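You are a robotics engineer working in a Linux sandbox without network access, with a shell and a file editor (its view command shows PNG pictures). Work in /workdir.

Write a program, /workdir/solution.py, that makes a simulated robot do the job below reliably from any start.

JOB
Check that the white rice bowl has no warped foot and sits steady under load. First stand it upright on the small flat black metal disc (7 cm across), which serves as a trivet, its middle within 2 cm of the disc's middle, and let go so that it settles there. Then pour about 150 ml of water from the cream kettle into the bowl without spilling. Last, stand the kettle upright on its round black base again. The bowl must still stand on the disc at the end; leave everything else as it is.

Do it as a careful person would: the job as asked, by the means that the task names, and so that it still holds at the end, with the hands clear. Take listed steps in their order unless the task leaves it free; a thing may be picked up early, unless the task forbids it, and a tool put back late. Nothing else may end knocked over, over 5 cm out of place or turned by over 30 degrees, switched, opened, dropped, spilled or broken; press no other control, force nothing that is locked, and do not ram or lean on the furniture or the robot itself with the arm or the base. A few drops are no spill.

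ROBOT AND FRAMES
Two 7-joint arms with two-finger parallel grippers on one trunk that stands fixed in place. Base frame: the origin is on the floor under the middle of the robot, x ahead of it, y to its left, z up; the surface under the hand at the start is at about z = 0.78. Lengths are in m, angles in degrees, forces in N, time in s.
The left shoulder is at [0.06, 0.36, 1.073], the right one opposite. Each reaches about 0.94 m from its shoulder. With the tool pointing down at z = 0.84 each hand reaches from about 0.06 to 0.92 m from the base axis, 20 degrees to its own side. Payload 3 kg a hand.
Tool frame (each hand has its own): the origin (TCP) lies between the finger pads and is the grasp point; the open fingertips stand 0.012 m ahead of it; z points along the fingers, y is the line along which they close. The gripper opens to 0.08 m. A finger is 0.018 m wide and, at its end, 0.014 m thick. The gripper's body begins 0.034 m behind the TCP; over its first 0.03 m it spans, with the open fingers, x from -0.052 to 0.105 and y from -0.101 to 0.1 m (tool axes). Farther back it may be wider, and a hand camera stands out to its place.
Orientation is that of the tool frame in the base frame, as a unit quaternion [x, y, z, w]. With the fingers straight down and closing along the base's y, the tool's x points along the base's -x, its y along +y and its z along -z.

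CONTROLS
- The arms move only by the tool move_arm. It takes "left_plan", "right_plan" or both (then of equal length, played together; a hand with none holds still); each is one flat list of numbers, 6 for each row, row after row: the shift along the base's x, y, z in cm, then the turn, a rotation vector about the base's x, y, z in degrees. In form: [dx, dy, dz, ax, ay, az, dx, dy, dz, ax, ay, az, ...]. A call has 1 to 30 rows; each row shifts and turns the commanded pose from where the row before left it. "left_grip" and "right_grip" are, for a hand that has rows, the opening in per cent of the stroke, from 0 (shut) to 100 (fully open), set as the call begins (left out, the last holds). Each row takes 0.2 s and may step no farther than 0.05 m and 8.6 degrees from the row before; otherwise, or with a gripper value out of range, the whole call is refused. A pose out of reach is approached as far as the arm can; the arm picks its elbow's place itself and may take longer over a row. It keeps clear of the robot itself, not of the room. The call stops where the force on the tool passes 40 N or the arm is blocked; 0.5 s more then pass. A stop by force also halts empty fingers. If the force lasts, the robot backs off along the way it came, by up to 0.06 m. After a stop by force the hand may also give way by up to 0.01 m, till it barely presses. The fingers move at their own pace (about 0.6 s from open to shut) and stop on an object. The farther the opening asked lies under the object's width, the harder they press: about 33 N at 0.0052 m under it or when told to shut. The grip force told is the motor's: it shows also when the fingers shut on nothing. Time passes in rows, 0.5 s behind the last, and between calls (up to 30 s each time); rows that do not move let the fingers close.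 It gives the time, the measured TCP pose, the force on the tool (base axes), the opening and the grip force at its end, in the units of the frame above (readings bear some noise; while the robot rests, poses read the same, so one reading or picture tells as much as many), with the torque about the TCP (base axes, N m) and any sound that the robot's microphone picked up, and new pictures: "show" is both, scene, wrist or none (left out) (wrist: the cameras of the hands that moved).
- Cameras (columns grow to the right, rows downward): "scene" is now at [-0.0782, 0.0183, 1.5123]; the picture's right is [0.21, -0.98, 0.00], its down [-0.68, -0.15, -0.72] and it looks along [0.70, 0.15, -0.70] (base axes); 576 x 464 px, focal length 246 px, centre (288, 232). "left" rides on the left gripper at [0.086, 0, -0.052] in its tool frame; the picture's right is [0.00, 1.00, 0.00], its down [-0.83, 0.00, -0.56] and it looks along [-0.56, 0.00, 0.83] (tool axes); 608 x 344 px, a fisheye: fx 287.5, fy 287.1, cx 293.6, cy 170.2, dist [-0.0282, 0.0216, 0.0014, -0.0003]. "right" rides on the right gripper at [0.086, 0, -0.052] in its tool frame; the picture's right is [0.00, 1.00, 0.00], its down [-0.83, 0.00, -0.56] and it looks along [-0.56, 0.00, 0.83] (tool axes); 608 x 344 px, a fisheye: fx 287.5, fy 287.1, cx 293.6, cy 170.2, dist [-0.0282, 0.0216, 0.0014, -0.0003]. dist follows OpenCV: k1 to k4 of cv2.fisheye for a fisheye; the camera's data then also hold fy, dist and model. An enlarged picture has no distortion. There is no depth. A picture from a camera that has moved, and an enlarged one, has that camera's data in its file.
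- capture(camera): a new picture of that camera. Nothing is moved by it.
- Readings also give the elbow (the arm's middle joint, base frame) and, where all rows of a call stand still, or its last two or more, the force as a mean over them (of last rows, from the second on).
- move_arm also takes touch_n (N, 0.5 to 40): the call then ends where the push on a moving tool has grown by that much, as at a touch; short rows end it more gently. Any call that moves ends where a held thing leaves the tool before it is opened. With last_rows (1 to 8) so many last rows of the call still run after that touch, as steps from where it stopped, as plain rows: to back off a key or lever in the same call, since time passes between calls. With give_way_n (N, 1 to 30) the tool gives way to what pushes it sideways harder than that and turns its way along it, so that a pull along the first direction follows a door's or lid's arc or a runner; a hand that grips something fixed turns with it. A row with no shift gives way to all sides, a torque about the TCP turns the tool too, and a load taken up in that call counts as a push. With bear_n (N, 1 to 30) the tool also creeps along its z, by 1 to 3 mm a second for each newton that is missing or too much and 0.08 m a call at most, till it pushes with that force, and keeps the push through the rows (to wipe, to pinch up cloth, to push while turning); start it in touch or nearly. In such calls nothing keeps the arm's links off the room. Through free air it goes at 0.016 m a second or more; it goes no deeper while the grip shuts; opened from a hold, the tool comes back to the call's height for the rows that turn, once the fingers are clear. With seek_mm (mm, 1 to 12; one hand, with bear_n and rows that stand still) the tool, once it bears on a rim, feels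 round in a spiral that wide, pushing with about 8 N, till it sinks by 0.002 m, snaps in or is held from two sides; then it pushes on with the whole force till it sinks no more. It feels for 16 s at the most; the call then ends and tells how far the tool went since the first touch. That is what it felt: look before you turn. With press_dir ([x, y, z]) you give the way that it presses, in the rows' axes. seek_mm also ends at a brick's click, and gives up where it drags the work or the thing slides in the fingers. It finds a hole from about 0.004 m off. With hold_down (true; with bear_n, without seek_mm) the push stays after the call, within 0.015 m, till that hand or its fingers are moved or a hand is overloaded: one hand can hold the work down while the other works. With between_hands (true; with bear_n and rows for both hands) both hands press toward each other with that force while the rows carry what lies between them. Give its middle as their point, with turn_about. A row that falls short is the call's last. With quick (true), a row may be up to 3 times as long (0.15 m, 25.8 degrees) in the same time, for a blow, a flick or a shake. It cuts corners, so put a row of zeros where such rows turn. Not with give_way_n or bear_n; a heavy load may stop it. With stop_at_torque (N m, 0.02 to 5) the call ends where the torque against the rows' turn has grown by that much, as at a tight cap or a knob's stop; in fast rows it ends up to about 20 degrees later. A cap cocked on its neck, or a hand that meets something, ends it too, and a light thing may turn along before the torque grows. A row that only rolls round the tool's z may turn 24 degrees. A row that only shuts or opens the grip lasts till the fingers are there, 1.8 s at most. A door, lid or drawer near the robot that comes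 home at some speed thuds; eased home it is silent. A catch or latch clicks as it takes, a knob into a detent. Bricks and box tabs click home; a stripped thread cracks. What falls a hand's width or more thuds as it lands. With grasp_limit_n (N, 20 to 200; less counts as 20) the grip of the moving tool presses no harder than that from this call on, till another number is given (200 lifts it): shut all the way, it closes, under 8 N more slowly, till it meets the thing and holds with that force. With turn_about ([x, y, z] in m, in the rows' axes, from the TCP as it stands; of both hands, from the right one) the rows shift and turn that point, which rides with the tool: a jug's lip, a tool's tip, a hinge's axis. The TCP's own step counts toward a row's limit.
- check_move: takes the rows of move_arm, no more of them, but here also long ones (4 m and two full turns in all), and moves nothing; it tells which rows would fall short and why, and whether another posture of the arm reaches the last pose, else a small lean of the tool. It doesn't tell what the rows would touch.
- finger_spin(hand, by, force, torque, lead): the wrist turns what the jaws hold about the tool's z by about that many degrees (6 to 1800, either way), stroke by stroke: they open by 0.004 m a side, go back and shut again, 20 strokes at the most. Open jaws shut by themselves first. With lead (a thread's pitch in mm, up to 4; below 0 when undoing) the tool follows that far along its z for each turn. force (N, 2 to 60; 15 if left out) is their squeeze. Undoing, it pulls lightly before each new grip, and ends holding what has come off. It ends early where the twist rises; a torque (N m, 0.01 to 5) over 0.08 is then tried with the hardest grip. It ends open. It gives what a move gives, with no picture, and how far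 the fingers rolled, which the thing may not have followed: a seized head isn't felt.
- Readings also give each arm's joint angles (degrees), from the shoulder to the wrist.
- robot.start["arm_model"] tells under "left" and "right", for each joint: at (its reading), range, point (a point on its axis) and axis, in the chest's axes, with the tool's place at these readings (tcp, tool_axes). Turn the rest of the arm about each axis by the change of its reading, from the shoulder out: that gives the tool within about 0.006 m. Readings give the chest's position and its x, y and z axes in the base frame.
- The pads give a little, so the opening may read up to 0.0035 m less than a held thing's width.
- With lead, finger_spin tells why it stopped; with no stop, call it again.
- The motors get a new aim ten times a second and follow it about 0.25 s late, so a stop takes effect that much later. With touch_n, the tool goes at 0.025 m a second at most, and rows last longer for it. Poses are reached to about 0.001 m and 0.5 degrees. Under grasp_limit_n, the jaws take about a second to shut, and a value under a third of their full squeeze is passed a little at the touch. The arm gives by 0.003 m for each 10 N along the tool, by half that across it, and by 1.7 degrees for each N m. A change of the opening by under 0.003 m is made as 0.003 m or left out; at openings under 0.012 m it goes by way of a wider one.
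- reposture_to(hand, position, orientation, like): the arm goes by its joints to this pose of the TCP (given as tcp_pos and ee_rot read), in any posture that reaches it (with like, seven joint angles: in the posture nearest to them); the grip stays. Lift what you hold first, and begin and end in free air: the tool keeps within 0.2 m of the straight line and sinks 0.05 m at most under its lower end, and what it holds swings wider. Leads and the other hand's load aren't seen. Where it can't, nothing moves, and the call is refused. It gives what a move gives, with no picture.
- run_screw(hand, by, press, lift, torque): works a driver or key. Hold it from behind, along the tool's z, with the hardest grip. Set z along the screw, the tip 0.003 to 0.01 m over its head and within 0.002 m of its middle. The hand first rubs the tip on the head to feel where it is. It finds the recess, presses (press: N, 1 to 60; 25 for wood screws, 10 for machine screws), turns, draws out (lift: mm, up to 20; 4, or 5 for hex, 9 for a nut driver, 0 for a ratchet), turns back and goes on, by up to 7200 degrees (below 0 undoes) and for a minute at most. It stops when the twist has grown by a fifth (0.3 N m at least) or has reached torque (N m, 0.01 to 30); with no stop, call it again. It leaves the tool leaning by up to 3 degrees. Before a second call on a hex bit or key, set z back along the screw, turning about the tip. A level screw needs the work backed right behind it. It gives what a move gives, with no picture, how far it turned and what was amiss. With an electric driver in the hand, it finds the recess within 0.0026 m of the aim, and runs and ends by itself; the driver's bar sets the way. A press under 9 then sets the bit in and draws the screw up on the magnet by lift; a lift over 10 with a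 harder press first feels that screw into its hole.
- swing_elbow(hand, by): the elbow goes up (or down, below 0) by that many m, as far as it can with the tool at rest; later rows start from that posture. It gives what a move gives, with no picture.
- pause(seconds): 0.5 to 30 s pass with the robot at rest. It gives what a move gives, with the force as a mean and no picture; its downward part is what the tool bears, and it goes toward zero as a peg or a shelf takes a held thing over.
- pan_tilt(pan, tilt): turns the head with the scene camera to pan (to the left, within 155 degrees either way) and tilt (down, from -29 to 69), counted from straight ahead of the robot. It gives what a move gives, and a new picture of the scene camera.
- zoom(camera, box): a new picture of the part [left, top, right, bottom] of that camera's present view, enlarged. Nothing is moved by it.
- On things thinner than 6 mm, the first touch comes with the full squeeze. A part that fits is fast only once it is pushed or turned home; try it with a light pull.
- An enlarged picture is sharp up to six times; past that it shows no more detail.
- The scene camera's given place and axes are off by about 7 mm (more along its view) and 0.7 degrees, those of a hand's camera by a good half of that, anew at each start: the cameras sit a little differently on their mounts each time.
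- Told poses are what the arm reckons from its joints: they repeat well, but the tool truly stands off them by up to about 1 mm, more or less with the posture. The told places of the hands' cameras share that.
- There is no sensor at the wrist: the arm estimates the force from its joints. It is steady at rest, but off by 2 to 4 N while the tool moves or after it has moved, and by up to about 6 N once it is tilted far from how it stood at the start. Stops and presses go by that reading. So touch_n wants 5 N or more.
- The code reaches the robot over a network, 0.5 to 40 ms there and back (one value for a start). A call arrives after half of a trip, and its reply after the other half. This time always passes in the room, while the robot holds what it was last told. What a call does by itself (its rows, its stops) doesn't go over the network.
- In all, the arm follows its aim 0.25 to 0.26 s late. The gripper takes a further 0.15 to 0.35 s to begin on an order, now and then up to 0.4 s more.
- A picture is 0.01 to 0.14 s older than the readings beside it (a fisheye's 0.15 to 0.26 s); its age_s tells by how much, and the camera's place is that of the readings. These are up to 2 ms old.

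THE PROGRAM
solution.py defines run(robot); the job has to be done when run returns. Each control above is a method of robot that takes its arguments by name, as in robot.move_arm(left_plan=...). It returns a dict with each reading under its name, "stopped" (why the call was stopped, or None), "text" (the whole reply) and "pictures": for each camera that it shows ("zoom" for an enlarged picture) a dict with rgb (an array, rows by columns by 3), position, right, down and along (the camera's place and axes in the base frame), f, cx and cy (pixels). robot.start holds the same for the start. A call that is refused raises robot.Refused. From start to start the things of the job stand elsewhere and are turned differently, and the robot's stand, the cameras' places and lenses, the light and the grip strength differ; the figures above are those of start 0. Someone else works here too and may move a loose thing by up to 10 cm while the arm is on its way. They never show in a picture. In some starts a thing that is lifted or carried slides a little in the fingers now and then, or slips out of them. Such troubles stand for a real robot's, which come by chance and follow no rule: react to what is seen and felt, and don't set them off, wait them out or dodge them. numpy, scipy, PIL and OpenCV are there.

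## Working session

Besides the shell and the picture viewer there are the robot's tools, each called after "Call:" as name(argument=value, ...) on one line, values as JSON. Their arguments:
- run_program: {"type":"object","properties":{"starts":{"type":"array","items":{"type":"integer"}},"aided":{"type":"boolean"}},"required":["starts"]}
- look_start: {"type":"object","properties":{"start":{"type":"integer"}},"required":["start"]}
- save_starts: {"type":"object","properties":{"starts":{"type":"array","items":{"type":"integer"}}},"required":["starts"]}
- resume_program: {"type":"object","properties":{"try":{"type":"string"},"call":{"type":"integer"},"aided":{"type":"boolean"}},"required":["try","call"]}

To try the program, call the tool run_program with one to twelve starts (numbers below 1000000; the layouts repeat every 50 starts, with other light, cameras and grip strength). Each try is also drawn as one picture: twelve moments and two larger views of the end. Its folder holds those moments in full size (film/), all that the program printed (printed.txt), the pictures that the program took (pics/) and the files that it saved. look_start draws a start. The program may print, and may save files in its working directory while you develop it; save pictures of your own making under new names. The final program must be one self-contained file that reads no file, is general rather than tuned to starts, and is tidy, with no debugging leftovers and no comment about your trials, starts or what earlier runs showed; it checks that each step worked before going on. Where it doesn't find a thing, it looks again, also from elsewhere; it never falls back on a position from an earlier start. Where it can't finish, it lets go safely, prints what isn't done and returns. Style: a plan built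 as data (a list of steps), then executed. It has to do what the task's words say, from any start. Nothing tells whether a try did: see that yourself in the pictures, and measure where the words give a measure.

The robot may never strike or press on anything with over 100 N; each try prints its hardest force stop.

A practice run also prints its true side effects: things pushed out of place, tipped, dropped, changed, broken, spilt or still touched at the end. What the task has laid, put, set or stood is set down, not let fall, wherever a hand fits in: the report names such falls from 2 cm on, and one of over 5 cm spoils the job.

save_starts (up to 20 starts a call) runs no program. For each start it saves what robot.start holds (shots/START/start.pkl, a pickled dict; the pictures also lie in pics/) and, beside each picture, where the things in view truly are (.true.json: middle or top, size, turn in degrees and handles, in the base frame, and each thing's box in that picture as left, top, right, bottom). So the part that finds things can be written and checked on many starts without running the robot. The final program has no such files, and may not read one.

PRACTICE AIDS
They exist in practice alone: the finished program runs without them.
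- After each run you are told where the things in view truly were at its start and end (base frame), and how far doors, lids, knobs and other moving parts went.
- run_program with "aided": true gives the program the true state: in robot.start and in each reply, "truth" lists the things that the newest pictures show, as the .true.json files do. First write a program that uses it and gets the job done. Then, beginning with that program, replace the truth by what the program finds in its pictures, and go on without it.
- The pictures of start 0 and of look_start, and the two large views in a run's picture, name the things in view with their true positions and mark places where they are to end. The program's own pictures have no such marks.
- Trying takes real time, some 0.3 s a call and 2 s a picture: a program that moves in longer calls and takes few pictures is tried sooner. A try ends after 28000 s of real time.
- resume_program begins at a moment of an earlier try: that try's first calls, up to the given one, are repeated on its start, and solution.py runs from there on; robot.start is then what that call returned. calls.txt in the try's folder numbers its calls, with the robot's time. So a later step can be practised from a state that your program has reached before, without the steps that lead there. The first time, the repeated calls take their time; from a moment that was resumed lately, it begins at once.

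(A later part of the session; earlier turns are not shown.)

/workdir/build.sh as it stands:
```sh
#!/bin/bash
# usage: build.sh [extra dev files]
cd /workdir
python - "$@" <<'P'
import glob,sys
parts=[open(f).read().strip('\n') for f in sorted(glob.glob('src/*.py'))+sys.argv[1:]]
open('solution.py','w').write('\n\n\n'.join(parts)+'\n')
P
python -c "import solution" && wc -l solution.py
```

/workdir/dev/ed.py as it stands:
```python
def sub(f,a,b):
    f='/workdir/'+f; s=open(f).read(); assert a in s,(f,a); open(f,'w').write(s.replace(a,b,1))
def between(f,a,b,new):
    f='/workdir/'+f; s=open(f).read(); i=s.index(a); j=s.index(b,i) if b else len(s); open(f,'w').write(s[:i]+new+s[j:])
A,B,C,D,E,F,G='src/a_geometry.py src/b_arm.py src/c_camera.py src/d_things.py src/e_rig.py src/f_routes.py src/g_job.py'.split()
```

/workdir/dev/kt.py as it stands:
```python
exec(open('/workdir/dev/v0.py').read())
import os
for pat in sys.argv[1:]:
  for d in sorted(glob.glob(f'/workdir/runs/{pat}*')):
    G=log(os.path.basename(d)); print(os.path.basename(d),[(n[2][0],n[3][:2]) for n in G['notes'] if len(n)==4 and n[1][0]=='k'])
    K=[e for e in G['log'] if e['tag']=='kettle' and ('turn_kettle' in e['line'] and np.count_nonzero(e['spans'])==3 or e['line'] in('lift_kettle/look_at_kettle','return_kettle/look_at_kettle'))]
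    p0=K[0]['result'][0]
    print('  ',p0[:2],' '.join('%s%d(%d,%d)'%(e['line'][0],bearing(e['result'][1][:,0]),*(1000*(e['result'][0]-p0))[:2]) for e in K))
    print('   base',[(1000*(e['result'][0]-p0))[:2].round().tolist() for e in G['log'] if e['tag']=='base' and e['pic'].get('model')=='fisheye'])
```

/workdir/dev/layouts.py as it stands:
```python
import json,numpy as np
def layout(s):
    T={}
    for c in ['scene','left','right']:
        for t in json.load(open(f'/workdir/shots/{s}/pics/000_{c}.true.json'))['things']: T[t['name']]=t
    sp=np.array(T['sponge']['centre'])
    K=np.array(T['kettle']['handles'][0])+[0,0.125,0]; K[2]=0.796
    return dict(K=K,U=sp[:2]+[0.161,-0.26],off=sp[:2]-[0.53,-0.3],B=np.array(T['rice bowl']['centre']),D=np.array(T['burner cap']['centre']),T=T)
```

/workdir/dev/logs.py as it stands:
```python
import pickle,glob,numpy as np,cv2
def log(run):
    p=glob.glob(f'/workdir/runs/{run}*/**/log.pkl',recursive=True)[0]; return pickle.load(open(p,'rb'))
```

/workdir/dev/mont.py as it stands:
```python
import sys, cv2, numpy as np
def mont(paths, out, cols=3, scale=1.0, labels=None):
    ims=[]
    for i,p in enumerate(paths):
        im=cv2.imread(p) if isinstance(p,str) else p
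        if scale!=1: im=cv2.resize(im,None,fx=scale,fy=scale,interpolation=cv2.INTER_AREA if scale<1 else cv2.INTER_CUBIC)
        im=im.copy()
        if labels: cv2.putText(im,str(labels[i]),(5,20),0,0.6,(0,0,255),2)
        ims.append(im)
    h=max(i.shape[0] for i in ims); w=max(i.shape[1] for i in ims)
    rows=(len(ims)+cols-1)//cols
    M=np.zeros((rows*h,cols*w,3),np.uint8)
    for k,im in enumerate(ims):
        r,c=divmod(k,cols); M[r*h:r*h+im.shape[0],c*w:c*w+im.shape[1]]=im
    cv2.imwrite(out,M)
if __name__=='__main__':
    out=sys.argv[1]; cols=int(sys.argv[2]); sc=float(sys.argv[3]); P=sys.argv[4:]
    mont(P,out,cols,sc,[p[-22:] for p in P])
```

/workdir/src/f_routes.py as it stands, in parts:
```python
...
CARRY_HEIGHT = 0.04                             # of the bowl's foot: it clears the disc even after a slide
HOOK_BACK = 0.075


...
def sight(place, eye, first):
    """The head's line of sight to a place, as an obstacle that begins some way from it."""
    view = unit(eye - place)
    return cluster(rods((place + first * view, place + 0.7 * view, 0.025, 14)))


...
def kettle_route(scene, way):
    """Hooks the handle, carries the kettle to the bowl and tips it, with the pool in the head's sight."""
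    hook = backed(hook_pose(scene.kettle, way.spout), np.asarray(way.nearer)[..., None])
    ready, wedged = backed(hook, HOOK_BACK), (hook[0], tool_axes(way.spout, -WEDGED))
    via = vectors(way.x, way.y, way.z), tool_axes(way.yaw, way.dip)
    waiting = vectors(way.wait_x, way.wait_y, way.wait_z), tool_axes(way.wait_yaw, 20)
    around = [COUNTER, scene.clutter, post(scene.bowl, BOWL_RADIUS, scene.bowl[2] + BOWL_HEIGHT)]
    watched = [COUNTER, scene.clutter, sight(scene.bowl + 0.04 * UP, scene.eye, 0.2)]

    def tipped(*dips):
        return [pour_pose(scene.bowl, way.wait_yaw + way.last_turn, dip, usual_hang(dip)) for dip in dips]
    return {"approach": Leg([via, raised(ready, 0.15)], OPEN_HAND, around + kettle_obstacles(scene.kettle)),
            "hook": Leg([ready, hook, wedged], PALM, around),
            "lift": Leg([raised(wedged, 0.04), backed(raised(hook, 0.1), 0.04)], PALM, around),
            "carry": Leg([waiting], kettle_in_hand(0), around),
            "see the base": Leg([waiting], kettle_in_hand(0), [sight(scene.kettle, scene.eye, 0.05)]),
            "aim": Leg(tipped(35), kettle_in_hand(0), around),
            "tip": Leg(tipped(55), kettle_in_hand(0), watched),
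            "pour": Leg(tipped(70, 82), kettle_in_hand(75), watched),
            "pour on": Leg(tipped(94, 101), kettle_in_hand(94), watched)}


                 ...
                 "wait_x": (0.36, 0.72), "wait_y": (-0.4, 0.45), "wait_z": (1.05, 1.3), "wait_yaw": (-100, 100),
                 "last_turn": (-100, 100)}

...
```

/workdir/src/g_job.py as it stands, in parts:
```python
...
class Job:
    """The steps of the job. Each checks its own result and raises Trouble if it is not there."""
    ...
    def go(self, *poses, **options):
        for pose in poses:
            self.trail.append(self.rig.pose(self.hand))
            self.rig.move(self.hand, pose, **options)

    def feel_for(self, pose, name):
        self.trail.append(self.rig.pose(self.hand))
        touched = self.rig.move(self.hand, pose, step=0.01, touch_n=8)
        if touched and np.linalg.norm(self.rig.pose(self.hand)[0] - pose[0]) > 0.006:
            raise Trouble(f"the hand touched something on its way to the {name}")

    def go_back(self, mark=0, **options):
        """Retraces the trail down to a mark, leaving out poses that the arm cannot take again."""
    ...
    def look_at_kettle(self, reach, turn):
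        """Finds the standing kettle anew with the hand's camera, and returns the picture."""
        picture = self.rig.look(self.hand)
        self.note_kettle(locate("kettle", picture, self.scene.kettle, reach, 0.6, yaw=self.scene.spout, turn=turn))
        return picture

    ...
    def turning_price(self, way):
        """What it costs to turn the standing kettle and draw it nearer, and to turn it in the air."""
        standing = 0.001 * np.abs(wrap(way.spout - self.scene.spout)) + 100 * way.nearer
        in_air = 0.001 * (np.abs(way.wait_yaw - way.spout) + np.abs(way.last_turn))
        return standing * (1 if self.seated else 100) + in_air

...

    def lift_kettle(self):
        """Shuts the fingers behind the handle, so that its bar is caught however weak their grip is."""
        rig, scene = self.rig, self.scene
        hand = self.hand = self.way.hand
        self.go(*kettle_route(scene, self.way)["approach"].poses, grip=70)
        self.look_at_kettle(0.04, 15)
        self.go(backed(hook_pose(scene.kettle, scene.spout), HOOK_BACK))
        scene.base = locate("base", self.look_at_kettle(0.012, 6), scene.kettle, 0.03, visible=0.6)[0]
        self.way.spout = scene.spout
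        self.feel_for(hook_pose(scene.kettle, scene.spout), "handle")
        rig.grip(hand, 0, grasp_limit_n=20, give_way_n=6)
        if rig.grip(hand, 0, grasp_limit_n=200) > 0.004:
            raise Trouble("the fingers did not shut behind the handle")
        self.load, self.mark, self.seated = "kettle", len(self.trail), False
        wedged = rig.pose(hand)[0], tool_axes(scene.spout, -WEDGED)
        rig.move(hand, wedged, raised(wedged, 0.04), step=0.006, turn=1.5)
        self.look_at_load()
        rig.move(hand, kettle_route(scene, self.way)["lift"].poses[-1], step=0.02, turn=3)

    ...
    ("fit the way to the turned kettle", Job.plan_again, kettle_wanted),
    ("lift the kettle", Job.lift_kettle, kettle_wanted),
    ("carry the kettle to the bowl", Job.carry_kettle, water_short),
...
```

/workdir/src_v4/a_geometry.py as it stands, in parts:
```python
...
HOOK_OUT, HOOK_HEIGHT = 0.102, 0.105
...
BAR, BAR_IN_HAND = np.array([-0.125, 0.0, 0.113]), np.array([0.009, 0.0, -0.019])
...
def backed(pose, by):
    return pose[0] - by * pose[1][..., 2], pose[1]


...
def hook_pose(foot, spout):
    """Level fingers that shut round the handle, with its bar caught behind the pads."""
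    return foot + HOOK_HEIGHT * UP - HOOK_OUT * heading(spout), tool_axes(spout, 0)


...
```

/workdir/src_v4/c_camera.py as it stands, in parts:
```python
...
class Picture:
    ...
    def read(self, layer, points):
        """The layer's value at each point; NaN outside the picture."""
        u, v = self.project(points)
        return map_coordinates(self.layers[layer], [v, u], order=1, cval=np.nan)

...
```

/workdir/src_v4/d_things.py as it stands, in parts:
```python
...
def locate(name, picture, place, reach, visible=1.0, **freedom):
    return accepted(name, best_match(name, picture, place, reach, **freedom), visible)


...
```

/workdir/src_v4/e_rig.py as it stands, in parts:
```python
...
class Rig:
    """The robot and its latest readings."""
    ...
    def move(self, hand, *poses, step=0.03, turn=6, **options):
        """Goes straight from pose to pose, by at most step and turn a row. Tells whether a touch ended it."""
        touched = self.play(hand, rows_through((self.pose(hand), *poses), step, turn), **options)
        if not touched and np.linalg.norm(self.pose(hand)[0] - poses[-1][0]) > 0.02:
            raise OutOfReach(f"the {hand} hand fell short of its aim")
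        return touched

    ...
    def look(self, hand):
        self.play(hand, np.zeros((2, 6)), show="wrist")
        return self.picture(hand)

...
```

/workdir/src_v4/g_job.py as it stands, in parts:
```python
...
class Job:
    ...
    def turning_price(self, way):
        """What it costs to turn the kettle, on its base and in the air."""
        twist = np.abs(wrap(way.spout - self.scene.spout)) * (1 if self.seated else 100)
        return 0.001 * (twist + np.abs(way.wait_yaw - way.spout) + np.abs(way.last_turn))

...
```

```bash
cd /workdir; export OMP_NUM_THREADS=1; python dev/kt.py 056 | cut -c1-1300
```

```text
056_start213 [('l', [-52.04, 0.0]), ('l', [-49.17, 0.0])]
   [ 0.8401 -0.2958] t90(0,0) t80(4,-2) t75(4,0) t73(5,1) t71(6,1) t71(6,1) t70(7,2) t69(7,1) t66(8,0) t61(8,-1) t61(7,-1) t60(8,0) t36(6,1) t14(3,-3) t-10(0,-3) t-10(0,-3) t-16(2,-5) t-35(-1,-4) t-37(-1,-5) t-38(0,-5) t-38(-1,-5) t-41(-2,-4) t-42(-1,-4) t-43(-1,-4) t-45(-2,-4) t-45(-2,-4) t-46(-1,-4) t-50(-3,-2) l-48(0,-1) l-48(0,0) r-45(8,0)
   base [[5.0, -1.0], [5.0, -1.0]]
056_start233 [('l', [-54.18, 0.0]), ('l', [-52.78, 0.0])]
   [ 0.8384 -0.2766] t89(0,0) t53(0,3) t18(0,0) t-17(-1,1) t-53(-3,2) l-52(-2,0) l-52(-1,0) r-50(1,-2)
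   base [[0.0, -2.0], [0.0, -2.0]]
056_start263 [('l', [-52.34, 0.02]), ('l', [-51.73, 0.01]), ('l', [-52.36, 0.01]), ('l', [-53.42, 0.01]), ('l', [-53.04, 0.0])]
   [ 0.8373 -0.2931] t89(0,0) t56(-4,4) t28(-5,-1) t-2(-4,-3) t-30(-5,-3) t-29(-4,-3) t-50(-3,-3) t-52(-5,-2) t-51(-5,-1) t-52(-4,-2) t-52(-5,-2) t-51(-5,0) t-52(-5,-1) t-54(-6,-1) t-51(-6,1) t-51(-6,1) t-52(-5,0) t-53(-7,0) t-51(-5,2) t-53(-7,0) t-53(-6,0) t-52(-7,2) t-52(-7,0) t-51(-5,1) t-52(-6,0) t-53(-6,2) t-51(-6,1) t-52(-6,0) t-52(-6,1) t-53(-8,0) t-53(-7,0) t-52(-8,1) t-52(-7,0) t-51(-7,2) t-51(-6,0) t-51(-6,0) t-53(-7,1) t-51(-5,2) t-53(-7,1) t-52(-7,2) t-52(-7,2) t-52(-7,1) t-51(-6,2) t-52(-7,1) t-52(-7,2) t-52(-7,2) t-53(-8,2) t-51(-7,2) t-52(-8,1) t-51(-8,2) t-51(-8,3) t-51(-8,2) t-51(-9,2) t-52(-9,1) t-51(-9,2) t-50(-7,1) t-51(-7,0) t-51(-7,0) t-53(-9,0) t-50(-8,2) t-50(-8,2) t-52(-8,1) t-50(-7,1) t-52(-8,0) t-51(-9,1) t-51(-9,1) t-52(-8,0) t-50(-9,1) t-51(-8,0) t-52(-9,0) t-52(-9,0) t-50(-9,1) t-52(-8,0) t-51(-9,1) t-51(-8,0) t-51(-8,0) t-50(-10,2) t-51(-10,1) t-51(-10,1) t-52(-9,1) t-52(-9,1) t-50(-10,2) t-52(-10,1) t-51(-10,2) t-52(-9,1) t-52(-10,1) t-50(-10,3) t-52(-10,1) t-52(-11,2) t-50(-11,2) t-51(-11,2) t-52(-10,1) t-50(-10,2) t-52(-11,2) t-50(-10,3) t-50(-10,3) t-52(-11,2) t-50(-11,2) t-52(-11,1) t-50(-11,2) t-51(-11,2) t-53(-11,1) t-51(-12,2) t-53(-12,1) t-51(-12,2) t-51(-11,1) t-52(-11,0) t-51(-11,1) t-52(-11,0) t-51(-12,1) t-51(-13,2) t-52(-11,0) t-51(-13
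   base [[-10.0, 1.0], [-9.0, 1.0]]
```

```bash
cd /workdir; rm -rf src; cp -r src_v4 src; python - <<'P'
exec(open('dev/ed.py').read())
sub(F,'''    """Hooks the handle, carries the kettle to the bowl and tips it, with the pool in the head's sight."""
    hook = hook_pose(scene.kettle, way.spout)
''','''    """Hooks the handle, carries the kettle to the bowl and tips it, with the pool in the head's sight.
    A kettle at the limit of the arm's reach is taken to be drawn nearer first."""
    hook = backed(hook_pose(scene.kettle, way.spout), np.asarray(way.nearer)[..., None])
''')
sub(F,'''"last_turn": (-100, 100)}''','''"last_turn": (-100, 100), "nearer": (0, DRAW)}''')
sub(F,'''HOOK_BACK = 0.075
''','''HOOK_BACK, DRAW = 0.075, 0.02
''')
sub(G,'''        """What it costs to turn the kettle, on its base and in the air."""
''','''        """What it costs to turn the kettle, on its base and in the air, and to draw it nearer."""
''')
sub(G,'''np.abs(way.last_turn))
''','''np.abs(way.last_turn)) + 150 * way.nearer
''')
between(G,'    def lift_kettle(self):','        scene.base = locate("base", self.look_at_kettle(0.012, 6)','''    def face_handle(self):
        scene, self.hand = self.scene, self.way.hand
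        self.go(*kettle_route(scene, self.way)["approach"].poses, grip=70)
        self.look_at_kettle(0.04, 15)
        self.go(backed(hook_pose(scene.kettle, scene.spout), HOOK_BACK))
        if not self.rig.reaches(self.hand, [backed(hook_pose(scene.kettle, scene.spout), -0.002)]):
            self.draw_kettle()

    def draw_kettle(self):
        """Pinches the handle's bar and draws the kettle a little nearer. Its base comes along."""
        rig, scene, hand = self.rig, self.scene, self.hand
        pinch = backed(hook_pose(scene.kettle, scene.spout), -BAR[0] - HOOK_OUT)
        self.feel_for(pinch, "handle")
        rig.grip(hand, 0)
        rig.move(hand, backed(pinch, DRAW), step=0.002)
        rig.grip(hand, 70)
        self.go_back(len(self.trail) - 1, step=0.012)
        self.look_at_kettle(DRAW + 0.01, 10)

    def lift_kettle(self):
        """Shuts the fingers behind the handle, so that its bar is caught however weak their grip is."""
        rig, scene, hand = self.rig, self.scene, self.hand
''')
sub(G,'''        self.way.spout = scene.spout
''','''        self.way.spout, self.way.nearer = scene.spout, 0
''')
sub(G,'''    ("lift the kettle", ''','''    ("bring the hand to the kettle's handle", Job.face_handle, kettle_wanted),
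    ("lift the kettle", ''')
P
awk 'length>120' src/*.py; cat > dev/x15.py <<'P'
# always draws the kettle
_face=Job.face_handle
def face_handle(self):
    r=self.rig.reaches; 
    def reaches(h,p): print('reaches',r(h,p)); return False
    self.rig.reaches=reaches
    try: _face(self)
    finally: del self.rig.reaches
PLAN=[(n,face_handle if s is _face else s,w) for n,s,w in PLAN]
_grip=Rig.grip
def grip(self,hand,percent,**k):
    f=self.readings[hand+'_ft_force']; r=_grip(self,hand,percent,**k)
    if sys._getframe(1).f_code.co_name=='draw_kettle': print('draw',percent,r,f); self.look(hand)
    return r
Rig.grip=grip
ATTEMPTS=3
P
./build.sh dev/x15.py dev/shim.py; sed -i "s/e\['line'\] in('lift_kettle\/look_at_kettle','return_kettle\/look_at_kettle')/e['line'].endswith('look_at_kettle') and 'turn_kettle' not in e['line']/; s/n\[3\]\[:2\]/[n[3][0],n[3][-1]]/" dev/kt.py
```

```text
1418 solution.py
```

Call:
run_program(starts=[213,233])

```text
start 213: the program ran to its end; ended at 495 s after 261 calls; force stops 0; side effects: none; picture: runs/057_start213/film.png
truly, at the start (base frame, m): rice bowl middle [0.654, -0.075, 0.812], turned -124.0 degrees; burner cap middle [0.537, 0.219, 0.788], turned 61.0 degrees; kettle middle [0.84, -0.325, 0.894], turned -90.0 degrees; kettle lid middle [0.841, -0.297, 0.995], turned to -0.0 degrees (shut 0.0, open 82.0); urn lid middle [0.741, -0.56, 1.187], turned -90.0 degrees; urn tap lever middle [0.585, -0.56, 0.953], turned to 0.0 degrees (shut 0.0, open 60.0); sponge middle [0.58, -0.3, 0.795]; kettle switch middle [0.743, -0.349, 0.818], turned to -0.0 degrees (shut 0.0, open 14.0); urn heat dial middle [0.632, -0.5, 0.831], turned to 180.0 degrees (shut 180.0, open 0.0); urn middle [0.715,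 -0.56, 0.975], turned -90.0 degrees; mug middle [0.763, 0.19, 0.828], turned -80.0 degrees; microwave power dial middle [0.64, 0.547, 0.974], turned to 180.0 degrees (shut 0.0, open 180.0); kettle base middle [0.84, -0.294, 0.791], turned -90.0 degrees
truly, at the end (base frame, m): rice bowl middle [0.546, 0.217, 0.828], turned -108.0 degrees; burner cap middle [0.537, 0.219, 0.788], turned 61.0 degrees; kettle middle [0.813, -0.266, 0.894], turned 136.0 degrees; urn tap lever middle [0.585, -0.56, 0.953], turned to 0.0 degrees (shut 0.0, open 60.0); urn lid middle [0.741, -0.56, 1.187], turned -90.0 degrees; microwave power dial middle [0.64, 0.547, 0.974], turned to 180.0 degrees (shut 0.0, open 180.0)
truly, parts that move: kettle lid turns from 0 (shut) to 82 (open) degrees: -0 at the start, -0 to 2.4 on the way, -0 at the end; urn tap lever turns from 0 (shut) to 60 (open) degrees: 0 at the start, 0 to 0 on the way, 0 at the end; kettle switch turns from 0 (shut) to 14 (open) degrees: -0 at the start, -0 to -0 on the way, 0 at the end; urn heat dial turns from 180 (shut) to 0 (open) degrees: 180 at the start, 180 to 180 on the way, 180 at the end; microwave power dial turns from 0 (shut) to 180 (open) degrees: 180 at the start, 180 to 180 on the way, 180 at the end; tea table right drawer slides from 0 (shut) to 320 (open) mm: 0 at the start, 0 to 0 on the way, 0 at the end; microwave timer dial turns from 0 (shut) to 300 (open) degrees: -0 at the start, -0 to -0 on the way, -0 at the end; lunch box lid turns from 0 (shut) to 105 (open) degrees: -0 at the start, -0 to -0 on the way, -0 at the end
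reaches False
draw 0 0.023 [-4.1, 0.8, 3.9]
draw 70 0.0559 [1.0, -3.7, 3.5]
seat touch [-5.8]; Done: the bowl stands on the disc with about 152 ml, the kettle on its base.
end t 494.6 calls 261

start 233: the program ran to its end; ended at 298 s after 171 calls; force stops 0; side effects: none; picture: runs/057_start233/film.png
truly, at the start (base frame, m): rice bowl middle [0.678, 0.018, 0.812], turned -163.0 degrees; burner cap middle [0.503, -0.146, 0.788], turned -138.0 degrees; kettle middle [0.84, -0.311, 0.894], turned -90.0 degrees; urn tap lever middle [0.585, -0.56, 0.953], turned to 0.0 degrees (shut 0.0, open 60.0); urn heat dial middle [0.632, -0.5, 0.831], turned to 180.0 degrees (shut 180.0, open 0.0); sponge middle [0.58, -0.3, 0.795]; kettle lid middle [0.841, -0.283, 0.995], turned to -0.0 degrees (shut 0.0, open 82.0); kettle switch middle [0.743, -0.335, 0.818], turned to -0.0 degrees (shut 0.0, open 14.0); urn middle [0.715, -0.56, 0.975], turned -90.0 degrees; mug middle [0.763, 0.204, 0.828], turned -80.0 degrees; tea towel middle [0.421, -0.603, 0.781], its own corners [[0.341, -0.45, 0.782], [0.339, -0.746, 0.781], [0.492, -0.753, 0.781], [0.494, -0.457, 0.782]], 100% lying open; tea table right drawer middle [0.466, -0.48, 0.666], slid to 0.0 (shut 0.0, open 0.32); kettle base middle [0.84, -0.28, 0.791], turned -90.0 degrees
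truly, at the end (base frame, m): rice bowl middle [0.509, -0.145, 0.828], turned 168.0 degrees; burner cap middle [0.503, -0.146, 0.788], turned -138.0 degrees; kettle middle [0.814, -0.24, 0.894], turned 130.0 degrees; urn tap lever middle [0.585, -0.56, 0.953], turned to 0.0 degrees (shut 0.0, open 60.0); urn lid middle [0.741, -0.56, 1.187], turned -90.0 degrees; microwave power dial middle [0.64, 0.547, 0.974], turned to 180.0 degrees (shut 0.0, open 180.0)
truly, parts that move: urn tap lever turns from 0 (shut) to 60 (open) degrees: 0 at the start, 0 to 0 on the way, 0 at the end; urn heat dial turns from 180 (shut) to 0 (open) degrees: 180 at the start, 180 to 180 on the way, 180 at the end; kettle lid turns from 0 (shut) to 82 (open) degrees: -0 at the start, -0 to 2.3 on the way, -0 at the end; kettle switch turns from 0 (shut) to 14 (open) degrees: -0 at the start, -0 to -0 on the way, 0 at the end; tea table right drawer slides from 0 (shut) to 320 (open) mm: 0 at the start, 0 to 0 on the way, 0 at the end; microwave power dial turns from 0 (shut) to 180 (open) degrees: 180 at the start, 180 to 180 on the way, 180 at the end
reaches True
draw 0 0.0229 [-0.2, -0.1, -1.9]
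draw 70 0.0559 [2.8, -6.4, -1.6]
seat touch [-9.1]; Done: the bowl stands on the disc with about 150 ml, the kettle on its base.
end t 297.3 calls 171
```

```bash
cd /workdir; export OMP_NUM_THREADS=1; python dev/kt.py 057 | cut -c1-1300; cat > /tmp/e.py <<'P'
exec(open('/workdir/dev/v0.py').read())
ims=[]
for r in('057_start213','057_start233'):
    for e in log(r)['log']:
        if e['tag']=='kettle' and e['line'] in ('face_handle/draw_kettle/look_at_kettle','return_kettle/look_at_kettle'): ims.append(np.asarray(e['pic']['rgb'])[:,:,::-1])
cv2.imwrite('/tmp/a.png',np.vstack([np.hstack(ims[:2]),np.hstack(ims[2:4])]))
P
python /tmp/e.py
```

```text
057_start213 [('l', [-53.09, 0.0]), ('l', [-49.25, 0.01])]
   [ 0.8402 -0.2962] t89(0,0) t80(5,0) t76(8,2) t66(10,4) t53(11,3) t53(11,3) t47(11,1) t42(12,2) t13(12,1) t-6(11,0) t-6(11,0) t-33(10,0) t-42(9,-3) t-47(8,-3) t-50(9,-4) f-47(13,-5) f-47(0,10) l-47(0,10) r-44(-1,7)
   base [[3.0, 5.0], [3.0, 5.0]]
057_start233 [('l', [-54.4, 0.0]), ('l', [-54.13, 0.0])]
   [ 0.8382 -0.2768] t89(0,0) t55(1,1) t17(0,-1) t-18(1,0) t-53(2,0) f-54(1,-1) f-54(-8,11) l-54(-7,10) r-50(-5,14)
   base [[-4.0, 7.0], [-4.0, 10.0]]Traceback (most recent call last):
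  File "/tmp/e.py", line 6, in <module>
    cv2.imwrite('/tmp/a.png',np.vstack([np.hstack(ims[:2]),np.hstack(ims[2:4])]))
                                                           ~~~~~~~~~^^^^^^^^^^
    return _nx.concatenate(arrs, 1, dtype=dtype, casting=casting)
           ~~~~~~~~~~~~~~~^^^^^^^^^^^^^^^^^^^^^^^^^^^^^^^^^^^^^^^
ValueError: need at least one array to concatenate
```

View /tmp/a.png

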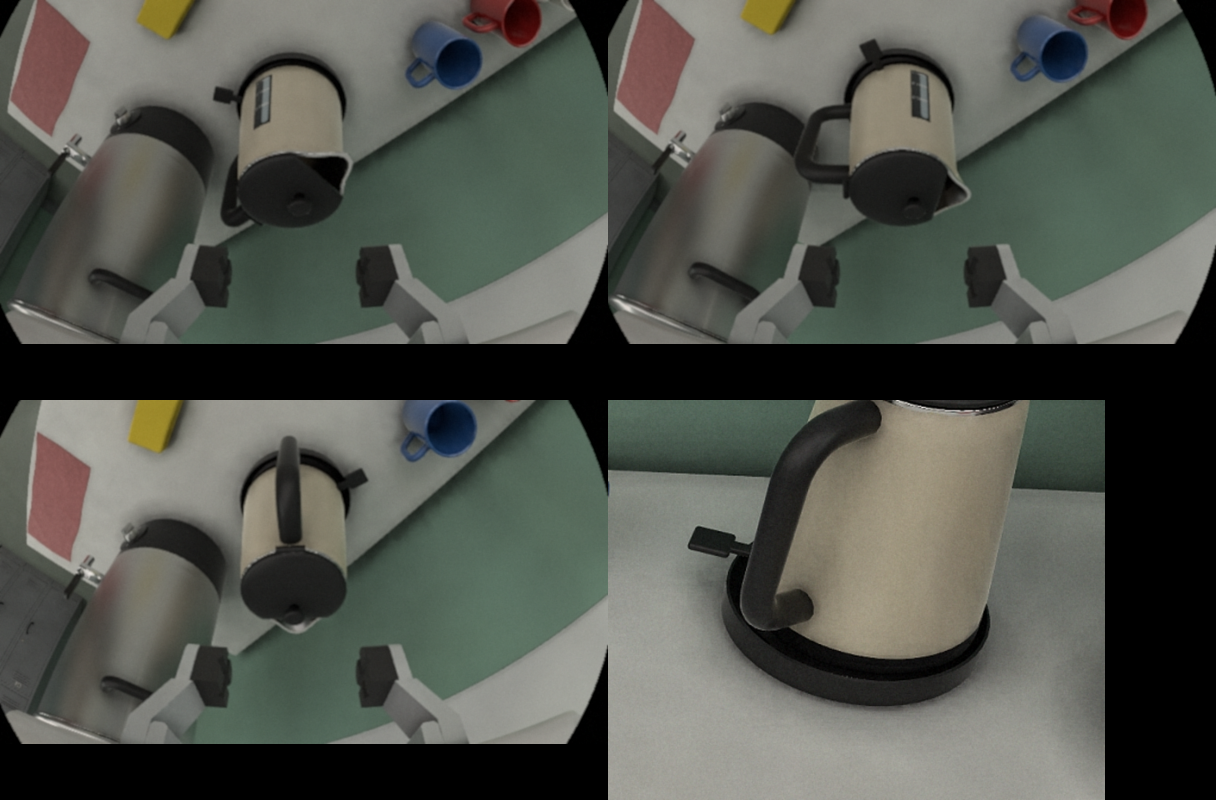

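```bash
cd /workdir; export OMP_NUM_THREADS=1; sed -i "s/e\['line'\] in ('face_handle\/draw_kettle\/look_at_kettle','return_kettle\/look_at_kettle')/e['line'].endswith(('draw_kettle\/look_at_kettle','return_kettle\/look_at_kettle'))/" /tmp/e.py; python /tmp/e.py
```

```text
(no output)
```

View /tmp/a.png

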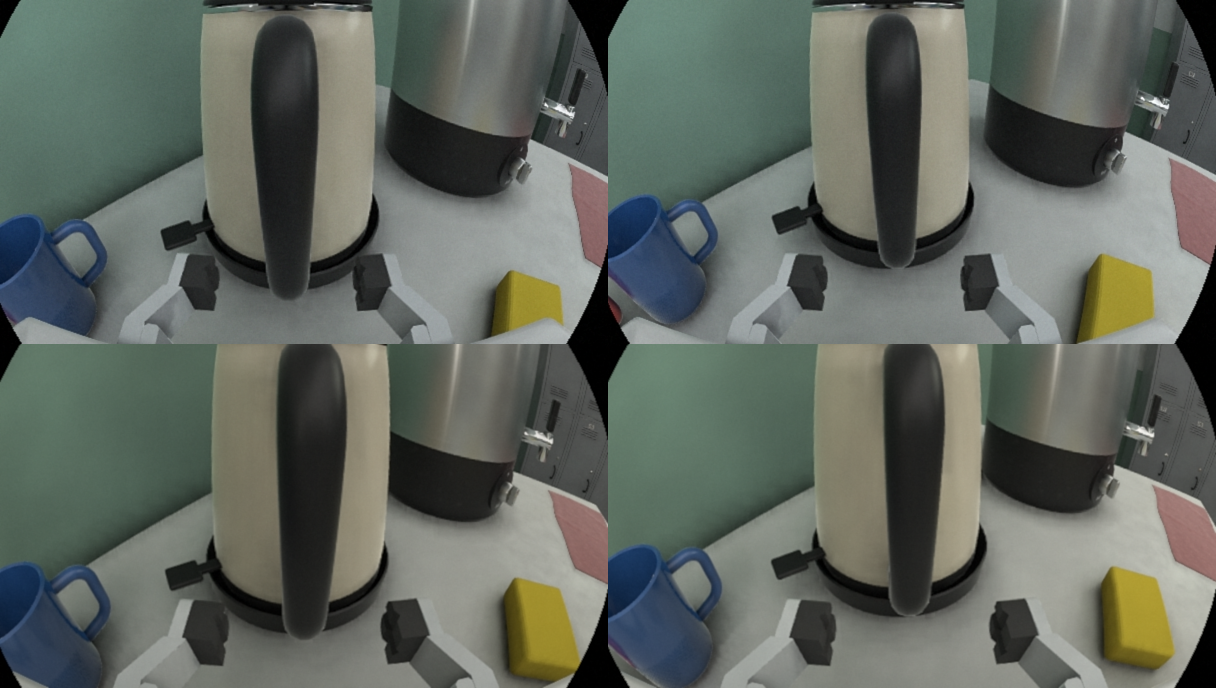

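```bash
cd /workdir; pgrep -af "plan9|/tmp/e.py"; ./build.sh; python dev/unused.py; awk 'length>120' solution.py; md5sum solution.py; rm -rf src_v5; cp -r src src_v5
```

```text
1336 solution.py
unused {'_', '__init__'}
undefined set()
always {'job'}
dd3f96e0a4b9970733237ae647c6a759  solution.py
```

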